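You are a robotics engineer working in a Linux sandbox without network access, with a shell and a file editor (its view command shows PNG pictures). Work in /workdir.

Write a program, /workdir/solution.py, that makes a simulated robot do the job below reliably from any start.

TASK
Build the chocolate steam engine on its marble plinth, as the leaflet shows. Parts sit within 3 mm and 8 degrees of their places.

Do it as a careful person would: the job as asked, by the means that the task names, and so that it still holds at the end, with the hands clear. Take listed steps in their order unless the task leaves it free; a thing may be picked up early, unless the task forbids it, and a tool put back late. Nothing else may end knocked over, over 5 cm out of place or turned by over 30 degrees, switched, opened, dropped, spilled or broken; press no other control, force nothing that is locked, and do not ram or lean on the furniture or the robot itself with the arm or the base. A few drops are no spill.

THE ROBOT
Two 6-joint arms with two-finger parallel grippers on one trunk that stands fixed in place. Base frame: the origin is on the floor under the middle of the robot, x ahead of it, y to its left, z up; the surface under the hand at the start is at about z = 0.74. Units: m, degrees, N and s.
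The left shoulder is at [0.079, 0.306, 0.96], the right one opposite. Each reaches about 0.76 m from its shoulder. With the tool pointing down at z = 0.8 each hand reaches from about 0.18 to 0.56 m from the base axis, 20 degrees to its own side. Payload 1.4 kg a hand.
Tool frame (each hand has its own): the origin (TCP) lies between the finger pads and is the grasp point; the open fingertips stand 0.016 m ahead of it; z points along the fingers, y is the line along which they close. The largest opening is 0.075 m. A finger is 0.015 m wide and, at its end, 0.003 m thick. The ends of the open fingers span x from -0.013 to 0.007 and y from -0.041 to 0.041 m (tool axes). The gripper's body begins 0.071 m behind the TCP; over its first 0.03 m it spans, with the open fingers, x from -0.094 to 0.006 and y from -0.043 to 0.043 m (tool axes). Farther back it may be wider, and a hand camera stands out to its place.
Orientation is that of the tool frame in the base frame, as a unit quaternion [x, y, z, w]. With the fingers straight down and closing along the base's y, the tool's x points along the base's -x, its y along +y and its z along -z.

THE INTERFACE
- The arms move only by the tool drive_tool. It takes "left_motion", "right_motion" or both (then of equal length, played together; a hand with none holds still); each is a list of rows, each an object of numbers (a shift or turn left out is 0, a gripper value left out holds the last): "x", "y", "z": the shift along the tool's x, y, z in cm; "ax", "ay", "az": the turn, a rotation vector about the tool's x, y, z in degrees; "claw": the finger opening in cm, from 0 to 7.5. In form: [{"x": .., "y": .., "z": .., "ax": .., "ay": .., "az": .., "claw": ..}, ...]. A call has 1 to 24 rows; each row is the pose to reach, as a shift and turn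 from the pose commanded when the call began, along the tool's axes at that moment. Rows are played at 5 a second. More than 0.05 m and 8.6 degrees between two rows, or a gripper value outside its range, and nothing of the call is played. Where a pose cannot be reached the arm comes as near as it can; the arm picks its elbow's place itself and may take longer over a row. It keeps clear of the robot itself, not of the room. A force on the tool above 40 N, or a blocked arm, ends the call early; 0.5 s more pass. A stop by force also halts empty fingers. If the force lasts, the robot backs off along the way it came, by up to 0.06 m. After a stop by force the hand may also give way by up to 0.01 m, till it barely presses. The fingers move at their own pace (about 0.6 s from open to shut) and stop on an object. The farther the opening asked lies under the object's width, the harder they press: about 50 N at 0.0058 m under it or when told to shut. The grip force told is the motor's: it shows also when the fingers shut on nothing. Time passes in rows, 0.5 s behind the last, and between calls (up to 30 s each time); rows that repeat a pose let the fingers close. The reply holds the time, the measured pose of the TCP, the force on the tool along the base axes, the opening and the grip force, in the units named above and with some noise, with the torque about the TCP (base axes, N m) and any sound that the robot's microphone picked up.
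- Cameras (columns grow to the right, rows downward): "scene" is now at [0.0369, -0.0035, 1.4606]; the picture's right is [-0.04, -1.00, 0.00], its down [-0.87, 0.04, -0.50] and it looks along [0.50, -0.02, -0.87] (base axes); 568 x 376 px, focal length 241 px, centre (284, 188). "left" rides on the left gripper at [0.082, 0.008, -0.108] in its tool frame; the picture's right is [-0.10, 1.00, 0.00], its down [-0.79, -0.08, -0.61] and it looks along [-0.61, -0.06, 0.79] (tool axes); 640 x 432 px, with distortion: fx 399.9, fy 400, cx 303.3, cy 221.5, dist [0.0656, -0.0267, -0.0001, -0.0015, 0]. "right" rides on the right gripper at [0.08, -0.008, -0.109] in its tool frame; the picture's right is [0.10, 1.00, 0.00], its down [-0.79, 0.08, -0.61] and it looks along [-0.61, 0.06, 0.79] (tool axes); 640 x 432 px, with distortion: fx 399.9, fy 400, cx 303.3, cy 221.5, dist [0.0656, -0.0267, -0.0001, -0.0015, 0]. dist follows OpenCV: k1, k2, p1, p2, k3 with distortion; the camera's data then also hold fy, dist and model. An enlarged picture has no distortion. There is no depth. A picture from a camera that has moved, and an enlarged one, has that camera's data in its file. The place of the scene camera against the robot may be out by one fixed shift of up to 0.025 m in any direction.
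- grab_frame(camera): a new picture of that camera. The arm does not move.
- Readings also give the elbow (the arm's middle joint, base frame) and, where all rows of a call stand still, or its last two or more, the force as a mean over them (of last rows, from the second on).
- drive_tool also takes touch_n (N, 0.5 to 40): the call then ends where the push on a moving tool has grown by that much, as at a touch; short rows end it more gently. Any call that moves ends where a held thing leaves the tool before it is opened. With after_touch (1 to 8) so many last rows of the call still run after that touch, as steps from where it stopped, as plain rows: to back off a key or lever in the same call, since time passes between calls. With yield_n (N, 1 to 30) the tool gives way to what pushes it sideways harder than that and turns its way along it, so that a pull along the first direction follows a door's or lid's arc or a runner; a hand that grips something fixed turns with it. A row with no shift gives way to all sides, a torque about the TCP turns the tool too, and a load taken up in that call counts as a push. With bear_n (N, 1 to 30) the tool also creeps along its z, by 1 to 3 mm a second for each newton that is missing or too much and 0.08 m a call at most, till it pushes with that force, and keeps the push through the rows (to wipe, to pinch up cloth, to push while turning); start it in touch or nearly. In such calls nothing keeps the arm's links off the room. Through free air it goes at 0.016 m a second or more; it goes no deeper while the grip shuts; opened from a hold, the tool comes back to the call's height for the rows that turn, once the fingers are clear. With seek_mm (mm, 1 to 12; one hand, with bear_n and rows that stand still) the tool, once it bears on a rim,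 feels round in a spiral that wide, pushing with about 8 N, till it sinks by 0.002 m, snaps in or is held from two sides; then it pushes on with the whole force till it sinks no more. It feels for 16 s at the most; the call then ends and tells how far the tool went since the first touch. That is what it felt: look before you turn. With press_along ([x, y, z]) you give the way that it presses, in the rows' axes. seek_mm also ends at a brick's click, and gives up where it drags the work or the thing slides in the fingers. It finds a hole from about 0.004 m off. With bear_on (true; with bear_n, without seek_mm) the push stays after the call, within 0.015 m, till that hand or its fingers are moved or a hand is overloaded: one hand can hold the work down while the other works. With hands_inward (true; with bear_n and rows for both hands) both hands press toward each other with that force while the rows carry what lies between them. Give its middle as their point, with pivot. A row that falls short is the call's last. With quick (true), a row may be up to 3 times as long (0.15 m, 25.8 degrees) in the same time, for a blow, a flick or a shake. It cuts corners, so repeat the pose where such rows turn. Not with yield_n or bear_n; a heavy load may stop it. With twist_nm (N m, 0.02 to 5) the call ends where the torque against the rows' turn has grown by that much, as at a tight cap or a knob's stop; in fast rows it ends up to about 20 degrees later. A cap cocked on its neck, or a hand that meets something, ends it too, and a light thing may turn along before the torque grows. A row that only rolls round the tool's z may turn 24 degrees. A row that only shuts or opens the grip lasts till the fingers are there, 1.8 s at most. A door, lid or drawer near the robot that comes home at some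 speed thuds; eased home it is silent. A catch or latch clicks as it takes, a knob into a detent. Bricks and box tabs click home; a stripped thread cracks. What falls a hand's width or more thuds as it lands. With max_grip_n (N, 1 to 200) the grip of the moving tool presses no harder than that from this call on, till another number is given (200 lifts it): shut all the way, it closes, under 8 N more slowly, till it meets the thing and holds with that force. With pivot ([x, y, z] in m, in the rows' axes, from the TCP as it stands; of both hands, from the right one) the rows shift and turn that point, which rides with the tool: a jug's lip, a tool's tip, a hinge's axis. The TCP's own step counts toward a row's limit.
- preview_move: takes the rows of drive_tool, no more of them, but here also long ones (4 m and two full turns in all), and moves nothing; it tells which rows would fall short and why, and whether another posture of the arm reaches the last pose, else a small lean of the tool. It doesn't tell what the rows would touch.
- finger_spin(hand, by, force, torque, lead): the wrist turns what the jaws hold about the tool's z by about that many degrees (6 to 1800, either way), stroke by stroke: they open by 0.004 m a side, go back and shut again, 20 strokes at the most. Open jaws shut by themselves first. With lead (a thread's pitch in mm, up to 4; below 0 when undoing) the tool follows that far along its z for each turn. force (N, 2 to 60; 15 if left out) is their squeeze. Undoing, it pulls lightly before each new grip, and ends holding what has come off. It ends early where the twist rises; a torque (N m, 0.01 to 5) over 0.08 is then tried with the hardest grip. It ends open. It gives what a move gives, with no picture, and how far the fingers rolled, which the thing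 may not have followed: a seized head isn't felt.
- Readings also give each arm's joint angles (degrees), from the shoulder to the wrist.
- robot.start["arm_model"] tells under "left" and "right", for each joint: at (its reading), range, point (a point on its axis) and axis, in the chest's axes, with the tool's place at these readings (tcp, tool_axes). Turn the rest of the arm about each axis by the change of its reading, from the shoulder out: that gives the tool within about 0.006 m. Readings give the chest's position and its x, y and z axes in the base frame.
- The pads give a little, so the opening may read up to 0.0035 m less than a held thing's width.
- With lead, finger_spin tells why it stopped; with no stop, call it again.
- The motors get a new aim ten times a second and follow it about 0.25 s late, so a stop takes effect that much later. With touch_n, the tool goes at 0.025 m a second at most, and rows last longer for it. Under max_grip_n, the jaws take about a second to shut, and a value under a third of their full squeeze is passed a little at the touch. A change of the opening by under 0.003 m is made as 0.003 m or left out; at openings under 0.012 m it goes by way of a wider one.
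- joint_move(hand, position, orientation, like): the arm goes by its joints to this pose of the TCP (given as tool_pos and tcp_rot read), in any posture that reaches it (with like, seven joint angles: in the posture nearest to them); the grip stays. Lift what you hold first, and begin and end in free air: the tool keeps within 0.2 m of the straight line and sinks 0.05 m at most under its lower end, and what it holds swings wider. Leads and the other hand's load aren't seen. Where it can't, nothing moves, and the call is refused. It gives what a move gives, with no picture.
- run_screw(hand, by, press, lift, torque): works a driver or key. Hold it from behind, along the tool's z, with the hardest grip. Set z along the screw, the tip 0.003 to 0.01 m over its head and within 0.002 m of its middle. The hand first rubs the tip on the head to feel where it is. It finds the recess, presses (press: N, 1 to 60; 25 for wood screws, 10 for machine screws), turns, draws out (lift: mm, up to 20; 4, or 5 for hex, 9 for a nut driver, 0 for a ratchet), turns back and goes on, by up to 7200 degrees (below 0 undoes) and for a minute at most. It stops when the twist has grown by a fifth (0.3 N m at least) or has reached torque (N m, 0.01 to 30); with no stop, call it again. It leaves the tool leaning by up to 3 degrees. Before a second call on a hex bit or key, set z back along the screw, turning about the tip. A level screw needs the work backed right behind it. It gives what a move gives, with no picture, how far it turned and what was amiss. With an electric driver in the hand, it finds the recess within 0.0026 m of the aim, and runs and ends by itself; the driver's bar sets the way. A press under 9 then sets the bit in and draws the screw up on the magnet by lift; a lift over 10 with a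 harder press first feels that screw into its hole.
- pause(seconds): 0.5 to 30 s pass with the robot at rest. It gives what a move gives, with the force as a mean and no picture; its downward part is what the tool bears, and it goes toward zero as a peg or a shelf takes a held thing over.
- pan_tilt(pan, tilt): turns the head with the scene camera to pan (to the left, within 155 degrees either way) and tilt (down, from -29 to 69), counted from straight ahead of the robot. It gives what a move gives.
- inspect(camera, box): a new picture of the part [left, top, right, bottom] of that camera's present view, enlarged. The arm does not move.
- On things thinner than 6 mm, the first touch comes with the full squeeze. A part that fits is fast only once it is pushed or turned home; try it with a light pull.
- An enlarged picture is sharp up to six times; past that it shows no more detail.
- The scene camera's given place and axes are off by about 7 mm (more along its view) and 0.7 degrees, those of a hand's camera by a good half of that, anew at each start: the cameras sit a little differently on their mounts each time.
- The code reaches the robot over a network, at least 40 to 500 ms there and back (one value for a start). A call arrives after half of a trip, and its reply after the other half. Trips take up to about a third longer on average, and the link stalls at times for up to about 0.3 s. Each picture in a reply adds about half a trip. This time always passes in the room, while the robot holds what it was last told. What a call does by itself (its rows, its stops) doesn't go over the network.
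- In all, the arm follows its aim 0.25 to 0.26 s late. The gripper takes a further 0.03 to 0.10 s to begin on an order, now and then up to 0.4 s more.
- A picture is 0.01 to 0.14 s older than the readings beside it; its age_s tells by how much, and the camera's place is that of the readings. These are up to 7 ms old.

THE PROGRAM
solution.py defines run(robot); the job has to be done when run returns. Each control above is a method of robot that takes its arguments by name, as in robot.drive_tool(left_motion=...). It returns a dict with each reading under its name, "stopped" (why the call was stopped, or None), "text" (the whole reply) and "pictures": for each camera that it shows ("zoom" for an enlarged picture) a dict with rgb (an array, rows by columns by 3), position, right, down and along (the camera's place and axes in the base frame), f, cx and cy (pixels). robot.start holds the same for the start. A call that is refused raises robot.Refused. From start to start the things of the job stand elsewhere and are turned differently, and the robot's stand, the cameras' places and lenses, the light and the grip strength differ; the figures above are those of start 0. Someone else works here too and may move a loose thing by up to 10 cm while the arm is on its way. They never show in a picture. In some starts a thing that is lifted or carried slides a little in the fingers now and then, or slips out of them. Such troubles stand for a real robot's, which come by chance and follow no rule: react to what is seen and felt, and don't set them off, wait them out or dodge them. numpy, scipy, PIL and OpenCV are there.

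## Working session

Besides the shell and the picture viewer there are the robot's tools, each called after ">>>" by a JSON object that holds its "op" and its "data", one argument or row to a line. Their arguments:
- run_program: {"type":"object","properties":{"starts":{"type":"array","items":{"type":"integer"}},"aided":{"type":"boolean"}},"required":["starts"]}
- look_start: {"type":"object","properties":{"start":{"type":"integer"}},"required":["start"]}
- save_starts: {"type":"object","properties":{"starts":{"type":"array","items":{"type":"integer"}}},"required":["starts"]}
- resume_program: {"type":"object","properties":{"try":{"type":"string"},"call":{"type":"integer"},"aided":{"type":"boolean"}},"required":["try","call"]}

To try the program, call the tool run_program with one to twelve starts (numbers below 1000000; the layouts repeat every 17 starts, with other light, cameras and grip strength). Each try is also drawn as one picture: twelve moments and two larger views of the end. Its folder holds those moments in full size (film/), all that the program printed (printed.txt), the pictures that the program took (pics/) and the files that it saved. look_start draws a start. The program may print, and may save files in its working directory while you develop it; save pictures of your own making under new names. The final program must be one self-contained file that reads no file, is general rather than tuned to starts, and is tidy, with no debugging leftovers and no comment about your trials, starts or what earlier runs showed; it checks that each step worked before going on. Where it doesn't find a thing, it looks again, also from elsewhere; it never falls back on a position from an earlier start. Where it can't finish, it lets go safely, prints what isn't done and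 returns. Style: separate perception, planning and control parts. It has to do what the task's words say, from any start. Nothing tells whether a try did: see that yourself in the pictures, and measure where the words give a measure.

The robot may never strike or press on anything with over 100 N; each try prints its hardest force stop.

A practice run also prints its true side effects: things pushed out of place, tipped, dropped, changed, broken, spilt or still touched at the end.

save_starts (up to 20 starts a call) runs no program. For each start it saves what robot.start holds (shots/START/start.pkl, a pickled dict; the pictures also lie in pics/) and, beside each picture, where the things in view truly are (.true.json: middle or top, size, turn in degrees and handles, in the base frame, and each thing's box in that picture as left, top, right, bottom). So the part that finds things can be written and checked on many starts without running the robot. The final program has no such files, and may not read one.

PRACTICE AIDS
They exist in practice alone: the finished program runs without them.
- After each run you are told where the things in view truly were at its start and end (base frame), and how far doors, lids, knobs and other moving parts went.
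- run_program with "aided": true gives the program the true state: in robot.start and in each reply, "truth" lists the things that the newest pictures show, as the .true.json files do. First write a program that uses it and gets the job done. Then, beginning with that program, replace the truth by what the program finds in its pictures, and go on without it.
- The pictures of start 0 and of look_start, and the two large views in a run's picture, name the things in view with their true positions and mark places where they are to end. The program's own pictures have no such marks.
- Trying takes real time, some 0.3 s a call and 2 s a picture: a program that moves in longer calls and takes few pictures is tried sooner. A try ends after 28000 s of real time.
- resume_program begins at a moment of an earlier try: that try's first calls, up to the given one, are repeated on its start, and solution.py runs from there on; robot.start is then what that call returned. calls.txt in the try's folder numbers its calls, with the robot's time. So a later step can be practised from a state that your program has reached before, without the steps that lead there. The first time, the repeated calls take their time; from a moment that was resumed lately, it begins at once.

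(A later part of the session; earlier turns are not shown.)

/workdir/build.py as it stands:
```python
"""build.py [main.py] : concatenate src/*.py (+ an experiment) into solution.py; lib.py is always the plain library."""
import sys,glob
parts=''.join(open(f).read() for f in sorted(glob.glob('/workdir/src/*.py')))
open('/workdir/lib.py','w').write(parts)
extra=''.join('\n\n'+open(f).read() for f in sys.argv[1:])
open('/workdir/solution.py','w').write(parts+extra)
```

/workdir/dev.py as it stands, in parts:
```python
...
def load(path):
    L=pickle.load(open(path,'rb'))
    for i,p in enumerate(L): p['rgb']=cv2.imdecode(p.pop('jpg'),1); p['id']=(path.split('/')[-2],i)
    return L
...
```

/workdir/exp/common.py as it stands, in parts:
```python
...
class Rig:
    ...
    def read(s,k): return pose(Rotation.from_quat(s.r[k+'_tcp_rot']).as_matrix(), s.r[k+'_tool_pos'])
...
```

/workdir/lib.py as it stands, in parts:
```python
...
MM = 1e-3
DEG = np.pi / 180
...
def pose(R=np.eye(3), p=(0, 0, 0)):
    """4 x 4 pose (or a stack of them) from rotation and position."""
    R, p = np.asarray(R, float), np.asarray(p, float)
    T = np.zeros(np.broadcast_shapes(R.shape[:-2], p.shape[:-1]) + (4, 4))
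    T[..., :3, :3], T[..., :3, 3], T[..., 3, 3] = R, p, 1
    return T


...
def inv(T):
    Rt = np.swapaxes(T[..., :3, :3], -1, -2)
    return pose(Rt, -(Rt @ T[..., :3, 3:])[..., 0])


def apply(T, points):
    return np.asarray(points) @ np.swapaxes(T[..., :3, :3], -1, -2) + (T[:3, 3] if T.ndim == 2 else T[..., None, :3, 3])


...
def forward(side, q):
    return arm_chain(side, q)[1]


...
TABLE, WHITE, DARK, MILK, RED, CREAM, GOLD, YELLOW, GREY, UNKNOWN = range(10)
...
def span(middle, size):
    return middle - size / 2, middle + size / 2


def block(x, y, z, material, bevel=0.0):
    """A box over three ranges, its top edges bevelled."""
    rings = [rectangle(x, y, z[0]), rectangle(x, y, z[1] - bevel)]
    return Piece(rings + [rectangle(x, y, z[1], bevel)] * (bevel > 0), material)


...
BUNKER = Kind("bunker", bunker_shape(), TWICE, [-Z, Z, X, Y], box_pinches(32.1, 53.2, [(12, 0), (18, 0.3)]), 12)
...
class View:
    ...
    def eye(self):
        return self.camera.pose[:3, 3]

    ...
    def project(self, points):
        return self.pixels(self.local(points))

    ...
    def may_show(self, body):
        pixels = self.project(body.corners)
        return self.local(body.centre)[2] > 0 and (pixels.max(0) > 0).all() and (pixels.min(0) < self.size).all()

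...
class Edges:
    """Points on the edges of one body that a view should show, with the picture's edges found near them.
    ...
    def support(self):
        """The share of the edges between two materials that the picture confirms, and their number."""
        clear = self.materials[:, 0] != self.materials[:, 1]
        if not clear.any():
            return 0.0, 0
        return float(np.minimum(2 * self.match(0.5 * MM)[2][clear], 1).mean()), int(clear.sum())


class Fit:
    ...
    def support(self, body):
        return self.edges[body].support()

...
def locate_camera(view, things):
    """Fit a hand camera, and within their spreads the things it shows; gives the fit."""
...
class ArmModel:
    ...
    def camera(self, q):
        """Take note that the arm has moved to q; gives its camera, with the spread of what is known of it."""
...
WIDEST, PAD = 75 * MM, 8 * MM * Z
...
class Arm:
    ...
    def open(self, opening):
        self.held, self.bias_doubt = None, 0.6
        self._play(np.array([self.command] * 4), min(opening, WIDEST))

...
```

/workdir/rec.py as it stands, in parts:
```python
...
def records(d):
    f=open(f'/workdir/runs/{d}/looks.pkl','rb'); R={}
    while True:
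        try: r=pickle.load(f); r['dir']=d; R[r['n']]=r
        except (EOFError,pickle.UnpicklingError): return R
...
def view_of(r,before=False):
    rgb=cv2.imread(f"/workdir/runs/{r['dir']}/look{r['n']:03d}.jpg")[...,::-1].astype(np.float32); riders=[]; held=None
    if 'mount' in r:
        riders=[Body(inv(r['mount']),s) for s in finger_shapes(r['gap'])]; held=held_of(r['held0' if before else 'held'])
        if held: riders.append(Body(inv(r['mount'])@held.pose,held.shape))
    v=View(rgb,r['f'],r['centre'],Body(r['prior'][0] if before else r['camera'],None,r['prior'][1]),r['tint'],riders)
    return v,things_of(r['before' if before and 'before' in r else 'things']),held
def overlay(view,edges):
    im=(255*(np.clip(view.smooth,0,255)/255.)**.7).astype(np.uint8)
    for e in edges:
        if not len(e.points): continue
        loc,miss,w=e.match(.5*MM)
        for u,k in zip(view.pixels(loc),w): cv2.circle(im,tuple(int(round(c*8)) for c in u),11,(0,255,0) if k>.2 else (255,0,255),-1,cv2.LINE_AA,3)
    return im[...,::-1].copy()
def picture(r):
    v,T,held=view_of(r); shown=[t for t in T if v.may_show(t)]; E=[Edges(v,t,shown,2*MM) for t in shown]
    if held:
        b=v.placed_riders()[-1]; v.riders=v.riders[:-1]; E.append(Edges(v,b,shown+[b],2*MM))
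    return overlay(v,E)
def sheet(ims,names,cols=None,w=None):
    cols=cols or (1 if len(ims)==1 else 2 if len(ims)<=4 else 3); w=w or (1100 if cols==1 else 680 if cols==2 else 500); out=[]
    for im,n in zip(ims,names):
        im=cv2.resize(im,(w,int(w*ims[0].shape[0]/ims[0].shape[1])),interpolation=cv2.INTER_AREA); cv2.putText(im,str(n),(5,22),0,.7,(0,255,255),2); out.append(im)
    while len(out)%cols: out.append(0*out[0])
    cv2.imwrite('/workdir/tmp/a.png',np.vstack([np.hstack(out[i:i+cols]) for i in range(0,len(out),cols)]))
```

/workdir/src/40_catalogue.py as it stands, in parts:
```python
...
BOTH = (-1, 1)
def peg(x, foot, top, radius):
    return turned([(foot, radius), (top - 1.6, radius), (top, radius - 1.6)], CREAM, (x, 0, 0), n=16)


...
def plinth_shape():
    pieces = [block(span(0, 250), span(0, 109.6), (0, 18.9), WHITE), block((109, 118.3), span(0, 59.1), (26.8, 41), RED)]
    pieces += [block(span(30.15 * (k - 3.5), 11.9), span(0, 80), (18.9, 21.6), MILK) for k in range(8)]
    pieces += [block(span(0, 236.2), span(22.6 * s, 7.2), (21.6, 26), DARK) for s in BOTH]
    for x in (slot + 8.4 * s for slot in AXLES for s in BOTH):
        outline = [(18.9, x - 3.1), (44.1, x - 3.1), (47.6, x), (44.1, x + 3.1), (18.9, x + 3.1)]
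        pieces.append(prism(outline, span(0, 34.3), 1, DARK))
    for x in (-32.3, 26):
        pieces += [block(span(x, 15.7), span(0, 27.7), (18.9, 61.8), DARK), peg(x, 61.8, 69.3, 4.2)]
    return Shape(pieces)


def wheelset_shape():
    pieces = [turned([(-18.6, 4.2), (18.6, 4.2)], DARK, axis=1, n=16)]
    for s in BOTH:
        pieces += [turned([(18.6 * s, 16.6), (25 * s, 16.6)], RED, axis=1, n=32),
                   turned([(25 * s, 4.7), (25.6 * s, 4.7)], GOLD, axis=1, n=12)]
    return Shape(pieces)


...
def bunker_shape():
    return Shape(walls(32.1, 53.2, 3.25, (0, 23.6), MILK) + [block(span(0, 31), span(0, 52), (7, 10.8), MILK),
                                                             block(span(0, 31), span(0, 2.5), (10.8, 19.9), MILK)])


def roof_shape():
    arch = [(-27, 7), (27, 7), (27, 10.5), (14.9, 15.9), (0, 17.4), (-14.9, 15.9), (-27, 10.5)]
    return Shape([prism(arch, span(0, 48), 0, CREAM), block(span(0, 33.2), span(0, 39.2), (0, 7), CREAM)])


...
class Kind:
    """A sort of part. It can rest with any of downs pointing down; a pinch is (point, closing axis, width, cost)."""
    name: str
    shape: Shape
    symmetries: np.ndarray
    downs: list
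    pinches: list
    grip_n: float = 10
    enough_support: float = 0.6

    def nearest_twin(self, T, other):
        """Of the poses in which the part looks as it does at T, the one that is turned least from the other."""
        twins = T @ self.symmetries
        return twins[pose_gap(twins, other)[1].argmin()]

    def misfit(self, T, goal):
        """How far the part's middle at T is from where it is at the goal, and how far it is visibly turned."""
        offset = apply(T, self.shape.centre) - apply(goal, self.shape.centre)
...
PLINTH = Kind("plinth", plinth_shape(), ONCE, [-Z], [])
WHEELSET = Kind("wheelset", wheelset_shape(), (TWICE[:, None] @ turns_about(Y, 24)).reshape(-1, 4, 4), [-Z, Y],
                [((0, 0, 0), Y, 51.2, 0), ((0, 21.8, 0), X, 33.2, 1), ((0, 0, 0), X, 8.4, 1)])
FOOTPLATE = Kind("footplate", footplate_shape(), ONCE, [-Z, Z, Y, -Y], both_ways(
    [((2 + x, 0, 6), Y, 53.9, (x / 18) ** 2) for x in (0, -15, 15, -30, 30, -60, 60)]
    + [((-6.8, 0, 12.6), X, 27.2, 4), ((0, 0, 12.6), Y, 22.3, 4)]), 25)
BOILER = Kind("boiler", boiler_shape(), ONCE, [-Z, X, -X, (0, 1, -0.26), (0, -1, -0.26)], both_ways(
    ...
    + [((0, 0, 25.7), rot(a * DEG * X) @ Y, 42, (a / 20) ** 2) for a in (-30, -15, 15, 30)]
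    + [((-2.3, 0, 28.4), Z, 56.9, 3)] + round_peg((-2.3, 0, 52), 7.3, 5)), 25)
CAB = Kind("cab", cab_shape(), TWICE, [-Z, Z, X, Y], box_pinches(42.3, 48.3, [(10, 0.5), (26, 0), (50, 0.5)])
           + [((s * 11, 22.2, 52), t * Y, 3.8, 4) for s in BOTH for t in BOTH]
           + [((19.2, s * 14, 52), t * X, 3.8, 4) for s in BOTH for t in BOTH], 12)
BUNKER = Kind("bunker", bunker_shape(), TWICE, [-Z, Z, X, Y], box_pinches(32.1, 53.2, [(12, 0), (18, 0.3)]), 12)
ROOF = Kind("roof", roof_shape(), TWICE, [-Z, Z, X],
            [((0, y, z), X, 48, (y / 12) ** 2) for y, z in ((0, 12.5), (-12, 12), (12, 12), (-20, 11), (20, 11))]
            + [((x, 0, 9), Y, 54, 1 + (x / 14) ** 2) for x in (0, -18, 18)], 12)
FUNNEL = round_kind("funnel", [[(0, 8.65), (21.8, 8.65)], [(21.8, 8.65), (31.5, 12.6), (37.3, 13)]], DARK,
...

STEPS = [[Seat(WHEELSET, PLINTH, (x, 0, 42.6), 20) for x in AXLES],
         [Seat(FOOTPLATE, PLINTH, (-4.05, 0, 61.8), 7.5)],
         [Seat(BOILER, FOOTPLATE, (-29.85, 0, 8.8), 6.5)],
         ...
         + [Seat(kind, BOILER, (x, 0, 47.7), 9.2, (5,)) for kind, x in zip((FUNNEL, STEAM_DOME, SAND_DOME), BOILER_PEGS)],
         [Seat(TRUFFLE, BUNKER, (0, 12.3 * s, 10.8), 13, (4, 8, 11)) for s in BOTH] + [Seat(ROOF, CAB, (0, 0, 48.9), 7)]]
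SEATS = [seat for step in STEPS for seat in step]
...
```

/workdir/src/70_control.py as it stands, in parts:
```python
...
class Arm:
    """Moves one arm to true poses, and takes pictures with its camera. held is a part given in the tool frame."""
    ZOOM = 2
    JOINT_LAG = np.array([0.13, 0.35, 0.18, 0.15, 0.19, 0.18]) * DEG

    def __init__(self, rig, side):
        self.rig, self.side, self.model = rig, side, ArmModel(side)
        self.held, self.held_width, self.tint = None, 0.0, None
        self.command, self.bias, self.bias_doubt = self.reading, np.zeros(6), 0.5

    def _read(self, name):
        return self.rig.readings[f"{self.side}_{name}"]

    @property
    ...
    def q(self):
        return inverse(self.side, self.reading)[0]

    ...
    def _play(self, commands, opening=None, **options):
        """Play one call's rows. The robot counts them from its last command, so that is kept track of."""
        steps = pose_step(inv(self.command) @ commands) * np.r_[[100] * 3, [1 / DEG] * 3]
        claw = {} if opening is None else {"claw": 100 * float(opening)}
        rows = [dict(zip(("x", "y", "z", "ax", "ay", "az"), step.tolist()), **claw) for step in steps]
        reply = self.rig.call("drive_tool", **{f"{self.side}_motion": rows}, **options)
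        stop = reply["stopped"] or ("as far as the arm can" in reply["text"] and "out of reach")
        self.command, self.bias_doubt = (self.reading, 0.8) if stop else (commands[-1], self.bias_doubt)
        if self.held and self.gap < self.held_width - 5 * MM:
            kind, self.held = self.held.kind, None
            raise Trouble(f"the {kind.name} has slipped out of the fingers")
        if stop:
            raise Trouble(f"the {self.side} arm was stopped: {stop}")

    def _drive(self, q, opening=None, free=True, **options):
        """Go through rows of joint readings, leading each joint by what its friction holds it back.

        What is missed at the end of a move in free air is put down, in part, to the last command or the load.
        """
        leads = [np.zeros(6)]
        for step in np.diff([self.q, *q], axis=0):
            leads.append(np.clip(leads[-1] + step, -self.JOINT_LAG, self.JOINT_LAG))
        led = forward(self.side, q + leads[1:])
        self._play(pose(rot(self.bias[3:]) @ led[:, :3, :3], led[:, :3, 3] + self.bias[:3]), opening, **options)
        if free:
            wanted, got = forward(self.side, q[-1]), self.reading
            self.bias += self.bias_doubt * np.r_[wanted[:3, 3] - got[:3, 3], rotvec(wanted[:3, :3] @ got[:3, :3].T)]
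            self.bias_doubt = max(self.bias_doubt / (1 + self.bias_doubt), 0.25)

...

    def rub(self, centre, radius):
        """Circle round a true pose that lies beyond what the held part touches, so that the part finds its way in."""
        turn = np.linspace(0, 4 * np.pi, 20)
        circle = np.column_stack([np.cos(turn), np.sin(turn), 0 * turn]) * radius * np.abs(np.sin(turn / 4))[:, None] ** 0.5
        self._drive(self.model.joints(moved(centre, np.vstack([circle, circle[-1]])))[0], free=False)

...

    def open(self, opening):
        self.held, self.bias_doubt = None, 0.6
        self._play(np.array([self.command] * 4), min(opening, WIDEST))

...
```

View /workdir/tmp/a.png

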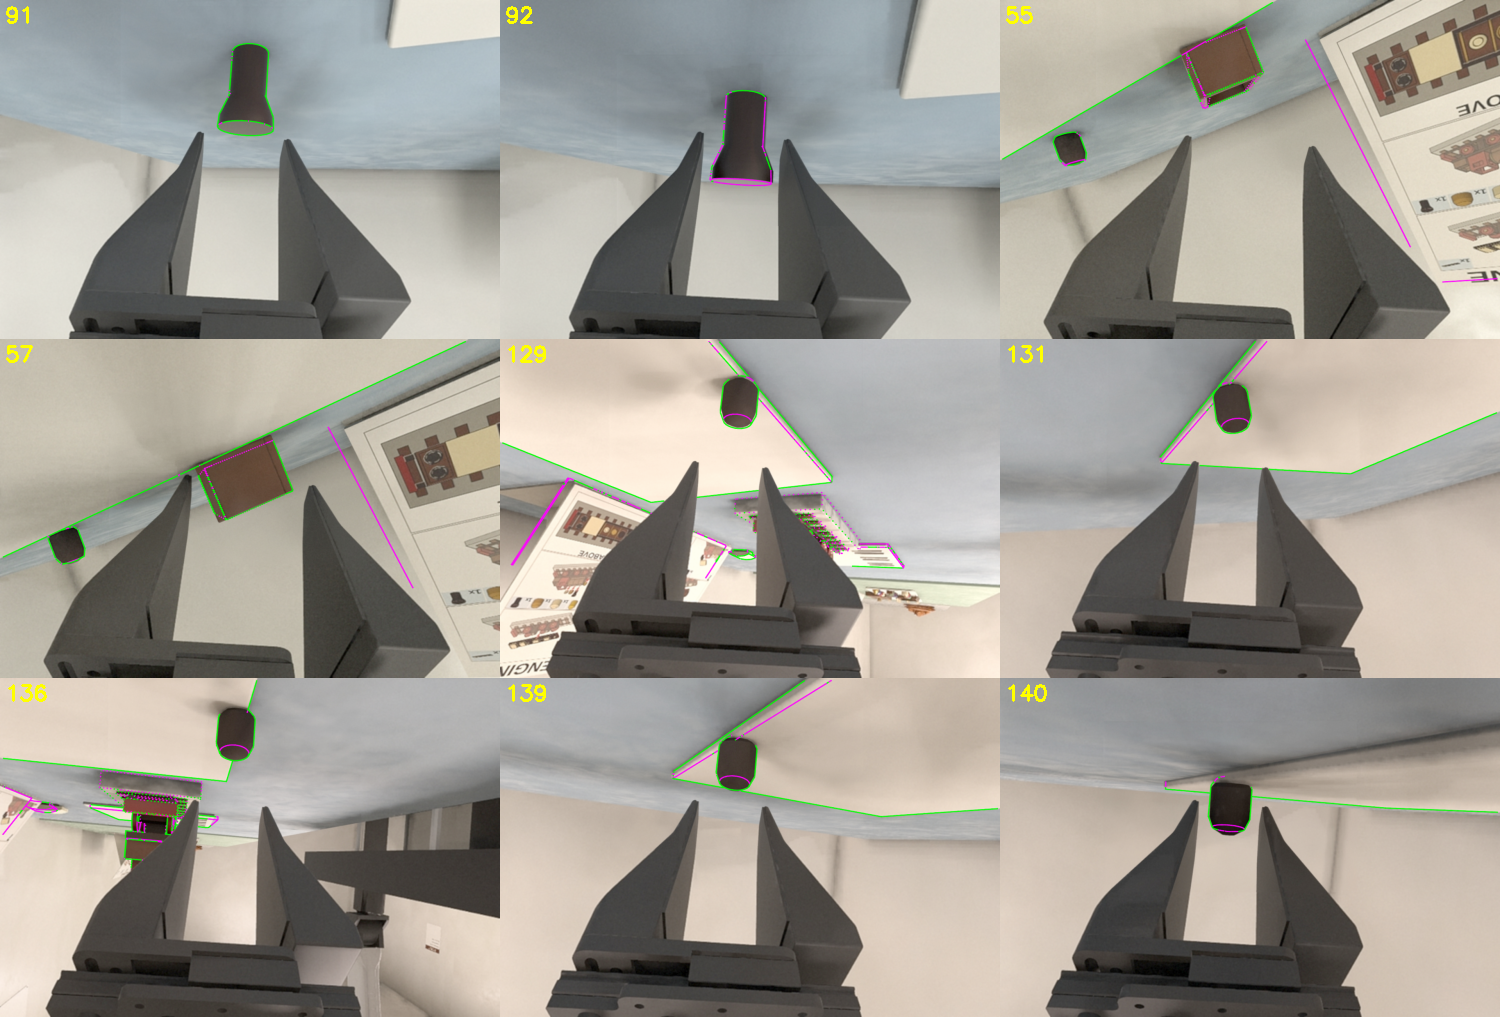

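```bash
cd /workdir && cat > tmp/t.py <<'EOF'
from rec import *
R=records('014_start1'); r=R[92]
v,T,h=view_of(r,True)
fit=locate_camera(v,T)
for t,e in fit.edges.items(): print(t.kind.name,e.support(),e.swell)
a=overlay(v,fit.edges.values())[150:520,450:800]
R=records('014_start2'); ims=[a]
for n in (54,55,56,57):
    v,T,h=view_of(R[n]); t=[t for t in T if t.kind is BUNKER][0]; c=v.project(t.centre).astype(int)
    im=picture(R[n]); ims.append(im[max(c[1]-185,0):max(c[1]-185,0)+370,c[0]-175:c[0]+175])
v,T,h=view_of(R[1]); t=[t for t in T if t.kind is BUNKER][0]; c=v.project(t.centre).astype(int)
ims.append(picture(R[1])[c[1]-52:c[1]+53,c[0]-50:c[0]+50])
sheet(ims,range(6),3,450)
import json
for f in glob.glob('shots/2/pics/*scene*.true.json')+glob.glob('shots/2/*scene*.true.json'):
    J=json.load(open(f)); 
    for t in (J if isinstance(J,list) else J.get('things',J)):
        if 'bunker' in str(t): print(t)
EOF
python3 -c "exec(open('tmp/t.py').read())"
```

```text
funnel (0.5730760215899627, 244) 0.0023771055226708884
{'name': 'coal bunker', 'centre': [0.753, -0.148, 0.756], 'size': [0.032, 0.053, 0.024], 'yaw': -117.0, 'tilt': 7, 'foot_top_z': [0.74, 0.771], 'box': [359, 119, 373, 134]}
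```

View /workdir/tmp/a.png

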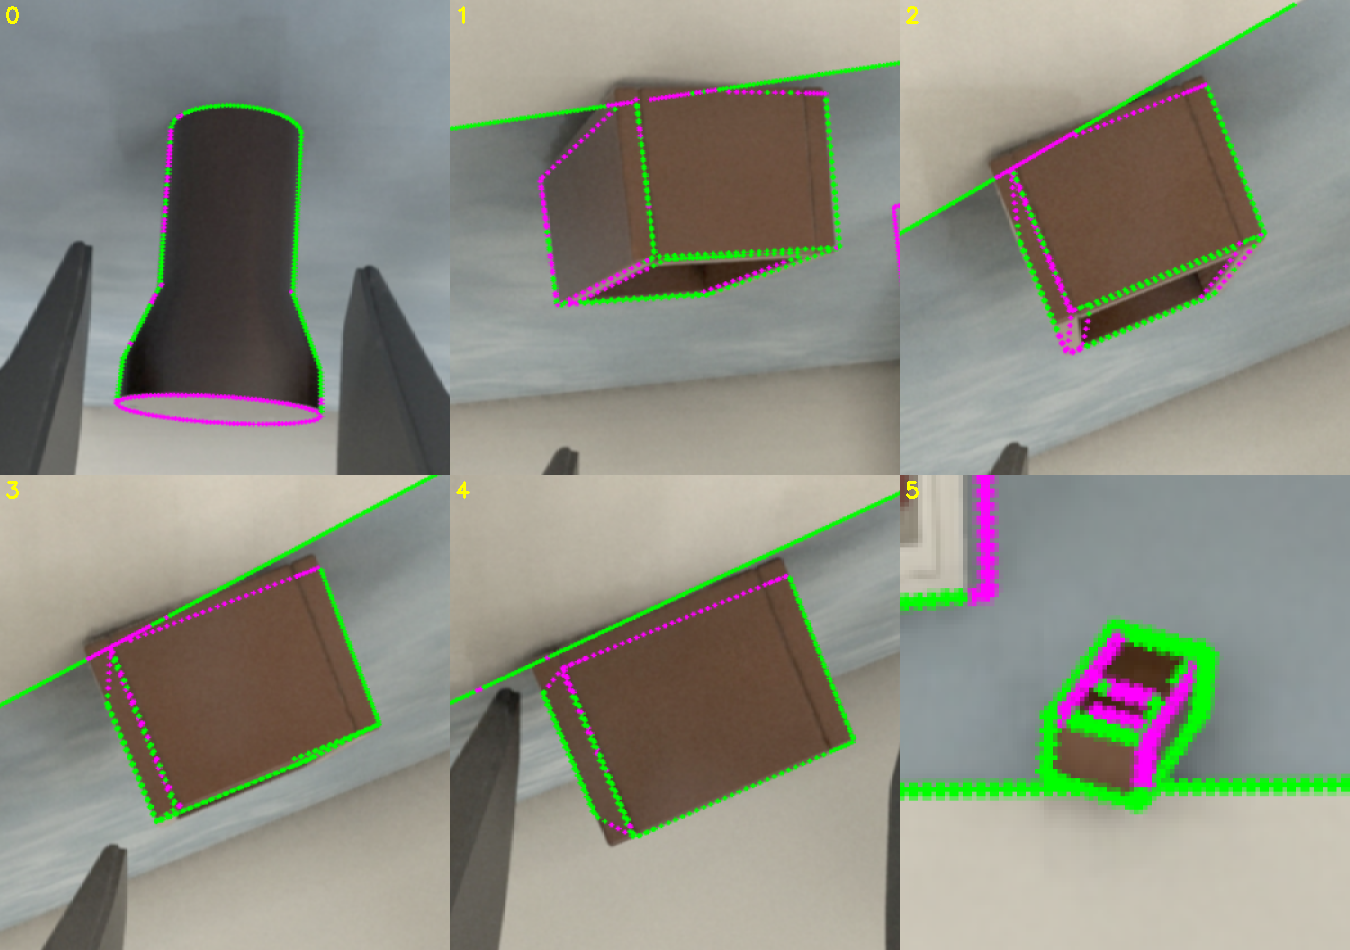

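```bash
cd /workdir && cp -r src old/src_c4 && python3 - <<'EOF'
import re
def sub(f,a,b,n=1):
    s=open(f).read(); assert s.count(a)>=1,(f,a); open(f,'w').write(s.replace(a,b) if n==0 else s.replace(a,b,n))
f='src/40_catalogue.py'
sub(f,'(0, 18.9), WHITE), block((109, 118.3), span(0, 59.1), (26.8, 41), RED)','(0, 18), WHITE), block((109, 118.3), span(0, 59.1), (26, 40), RED)')
sub(f,'(18.9, 21.6), MILK','(18, 20.8), MILK'); sub(f,'(21.6, 26), DARK','(20.8, 25), DARK')
sub(f,'[(18.9, x - 3.1), (44.1, x - 3.1), (47.6, x), (44.1, x + 3.1), (18.9, x + 3.1)]','[(18, x - 3.1), (43.2, x - 3.1), (46.7, x), (43.2, x + 3.1), (18, x + 3.1)]')
sub(f,'(18.9, 61.8), DARK), peg(x, 61.8, 69.3, 4.2)','(18, 61), DARK), peg(x, 61, 68.7, 4.2)')
sub(f,'(18.6 * s, 16.6), (25 * s, 16.6)','(18.6 * s, 17), (25 * s, 17)'); sub(f,'X, 33.2, 1)','X, 34, 1)')
sub(f,'(x, 0, 42.6), 20)','(x, 0, 42), 20)'); sub(f,'(-4.05, 0, 61.8), 7.5','(-4.05, 0, 61), 7.7')
sub(f,'(0, 23.6), MILK) + [block(span(0, 31), span(0, 52), (7, 10.8), MILK)','(0, 23.8), MILK) + [block(span(0, 31), span(0, 52), (7, 13), MILK)')
sub(f,'(10.8, 19.9), MILK','(13, 19.9), MILK')
sub(f,'(0, 12.3 * s, 10.8), 13, (4, 8, 11))','(0, 12.3 * s, 13), 11, (3, 6, 9))'); sub(f,'(0, 0, 48.9), 7)','(0, 0, 49.9), 6)')
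sub(f,'arch = [(-27, 7), (27, 7), (27, 10.5), (14.9, 15.9), (0, 17.4), (-14.9, 15.9), (-27, 10.5)]','arch = [(-27, 6), (27, 6), (27, 10), (14.9, 15.9), (0, 17.6), (-14.9, 15.9), (-27, 10)]')
sub(f,'span(0, 39.2), (0, 7), CREAM','span(0, 39.2), (0, 6), CREAM')
sub(f,'    grip_n: float = 10\n','    grip_n: float = 10\n    weight_n: float = 0.1\n')
sub(f,'((0, 0, 12.6), Y, 22.3, 4)]), 25)','((0, 0, 12.6), Y, 22.3, 4)]), 25, 1.4)')
sub(f,'7.3, 5)), 25)','7.3, 5)), 25, 0.9)')
sub(f,'for t in BOTH], 12)','for t in BOTH], 12, 0.3)')
sub(f,'(18, 0.3)]), 12)','(18, 0.3)]), 12, 0.2)'); sub(f,'for x in (0, -18, 18)], 12)','for x in (0, -18, 18)], 12, 0.25)')

f='src/70_control.py'
sub(f,'''    JOINT_LAG = np.array([0.13, 0.35, 0.18, 0.15, 0.19, 0.18]) * DEG
''','''    JOINT_LAG = np.array([0.13, 0.35, 0.18, 0.15, 0.19, 0.18]) * DEG
    JOINT_STIFFNESS = np.array([80, 80, 80, 14, 13, 13])
''')
sub(f,'''self.held, self.held_width, self.tint = None, 0.0, None''','''self.held, self.held_width, self.load, self.tint = None, 0.0, 0.0, None''')
sub(f,'''            kind, self.held = self.held.kind, None
''','''            kind, self.held, self.load = self.held.kind, None, 0.0
''')
sub(f,'''    def _drive(self, q, opening=None, free=True, **options):
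        """Go through rows of joint readings, leading each joint by what its friction holds it back.
''','''    def _sag(self, q):
        """How far the joints give way, at these readings, to each newton that pulls the held part down."""
        nudged = forward(self.side, q[:, None] + 1e-4 * np.eye(7, 6, -1))
        heights = apply(nudged, [self.held.centre if self.held else PAD])[..., 0, 2]
        return (heights[:, 1:] - heights[:, :1]) / 1e-4 / self.JOINT_STIFFNESS

    def _drive(self, q, opening=None, free=True, **options):
        """Go through rows of joint readings, leading each joint by what friction and load hold it back.
''')
sub(f,'led = forward(self.side, q + leads[1:])','led = forward(self.side, q + leads[1:] + self.load * self._sag(q))')
s=open(f).read()
a=s.index('    def rub(self'); b=s.index('    def open(self')
s=s[:a]+'''    def bear(self, load):
        """Stay in place, pulling the held part straight up with that many newtons; below 0 that presses it down."""
        self.load = load
        self._drive(np.array([self.q] * 4), free=False)

'''+s[b:]
s=s.replace("self.held, self.bias_doubt = None, 0.6","self.held, self.load, self.bias_doubt = None, 0.0, 0.6")
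open(f,'w').write(s)
EOF
cat > tmp/t.py <<'EOF'
from rec import *
import collections
# what do the looks during placing show of the engine?
for d in ('014_start1','014_start2','014_start14'):
    R=records(d); out=[]
    for n,r in R.items():
        if 'mount' not in r: continue
        v,T,h=view_of(r); pl=[t for t in T if t.kind is PLINTH][0]
        tool=v.camera.pose@inv(r['mount'])
        if np.linalg.norm((tool[:3,3]-pl.centre)[:2])>.12 or not h: continue
        shown=[t for t in T if v.may_show(t)]; S=[Edges(v,t,shown,2*MM).support() for t in shown if t.seat or t.kind is PLINTH]
        c=sum(s[1] for s in S); out.append(f'{n}:{h.kind.name[:2]}{sum(s[0]*s[1] for s in S)/max(c,1):.1f}/{c}')
    print(d,' '.join(out))
EOF
python3 build.py && python3 -c "exec(open('tmp/t.py').read())"
```

```text
014_start1 11:wh0.8/198 12:wh0.7/313 13:wh0.8/293 14:wh0.8/244 20:wh0.8/369 21:wh0.8/435 22:wh0.8/503 28:wh0.8/455 29:wh0.8/459 30:wh0.8/402 36:fo0.9/45 37:fo1.0/69 38:fo0.9/59 60:bo1.0/154 61:bo1.0/173 62:bo1.0/199 68:bu1.0/705 69:bu1.0/284 70:bu0.9/243 76:ca1.0/154 77:ca0.9/281 78:ca1.0/225 84:la0.9/424 85:la0.9/416 86:la0.9/344 87:la0.9/372 88:la0.9/397 98:fu1.0/519 99:fu1.0/441 100:fu0.9/577 101:fu0.9/381 102:fu0.9/473 103:fu0.9/582 109:st0.9/436 110:st0.9/697 111:st0.9/601 117:sa0.9/901 118:sa0.9/962 119:sa0.9/1009 125:tr0.9/838 126:tr0.9/970 127:tr0.9/1005 133:tr0.9/846 134:tr0.9/914 135:tr0.8/1056 142:ro0.8/1266 143:ro0.8/1357 144:ro0.8/1402
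014_start2 12:wh0.8/470 13:wh0.8/377 14:wh0.8/394 20:wh0.7/387 21:wh0.8/414 22:wh0.8/366 23:wh0.8/399 24:wh0.8/386 25:wh0.8/509 31:wh0.8/496 32:wh0.7/564 33:wh0.8/545 34:wh0.8/536 35:wh0.7/569 36:wh0.7/440 42:fo0.8/357 43:fo0.8/260 44:fo0.7/144 50:bo1.0/161 51:bo0.9/176 52:bo0.9/177 63:bu0.9/689 64:bu0.8/984 65:bu0.9/1241 66:bu0.9/1191 67:bu0.9/1242 68:bu0.8/1280 74:ca0.9/478 75:ca1.0/191 76:ca0.9/287 82:la0.9/785 83:la0.9/625 84:la0.9/631 90:fu0.9/715 91:fu0.9/904 92:fu0.8/964 98:st0.9/496 99:st0.8/606 100:st0.9/731 107:sa0.9/752 108:sa0.9/778 109:sa0.9/687
014_start14 12:wh0.8/335 13:wh0.8/328 14:wh0.8/390 20:wh0.7/412 21:wh0.7/417 22:wh0.7/408 23:wh0.6/371 24:wh0.6/376 25:wh0.7/377 26:wh0.7/366 27:wh0.6/377 28:wh0.6/308 34:wh0.8/745 35:wh0.8/884 36:wh0.8/904 37:wh0.8/591 43:fo0.7/48 44:fo0.9/69 45:fo1.0/66 51:bo1.0/193 52:bo0.9/220 53:bo0.9/242 54:bo1.0/229 60:bu1.0/760 61:bu1.0/842 62:bu1.0/833 63:bu1.0/845 64:bu1.0/808 70:ca0.9/285 71:ca0.8/306 72:ca0.8/292 73:ca0.9/221 87:la0.9/726 88:la1.0/480 89:la1.0/455 90:la1.0/490 96:fu1.0/548 97:fu1.0/559 98:fu1.0/567 99:fu1.0/553 104:st0.8/720 105:st0.9/868 106:st0.9/704 107:st0.9/804 114:sa0.9/764 115:sa0.9/528 116:sa0.9/521 117:sa0.9/512 123:tr0.9/593 124:tr0.9/668 125:tr0.9/588 126:tr1.0/547 127:tr1.0/599 149:tr0.9/867 150:tr0.8/1176 151:tr0.9/1095 152:tr0.9/1152 153:tr0.9/1074 154:tr0.9/1167 155:tr0.9/1120 156:tr0.9/1252 163:ro0.9/1047 164:ro0.9/1033 165:ro0.9/1116 166:ro0.9/1027 167:ro0.9/1028 168:ro0.9/1141
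```

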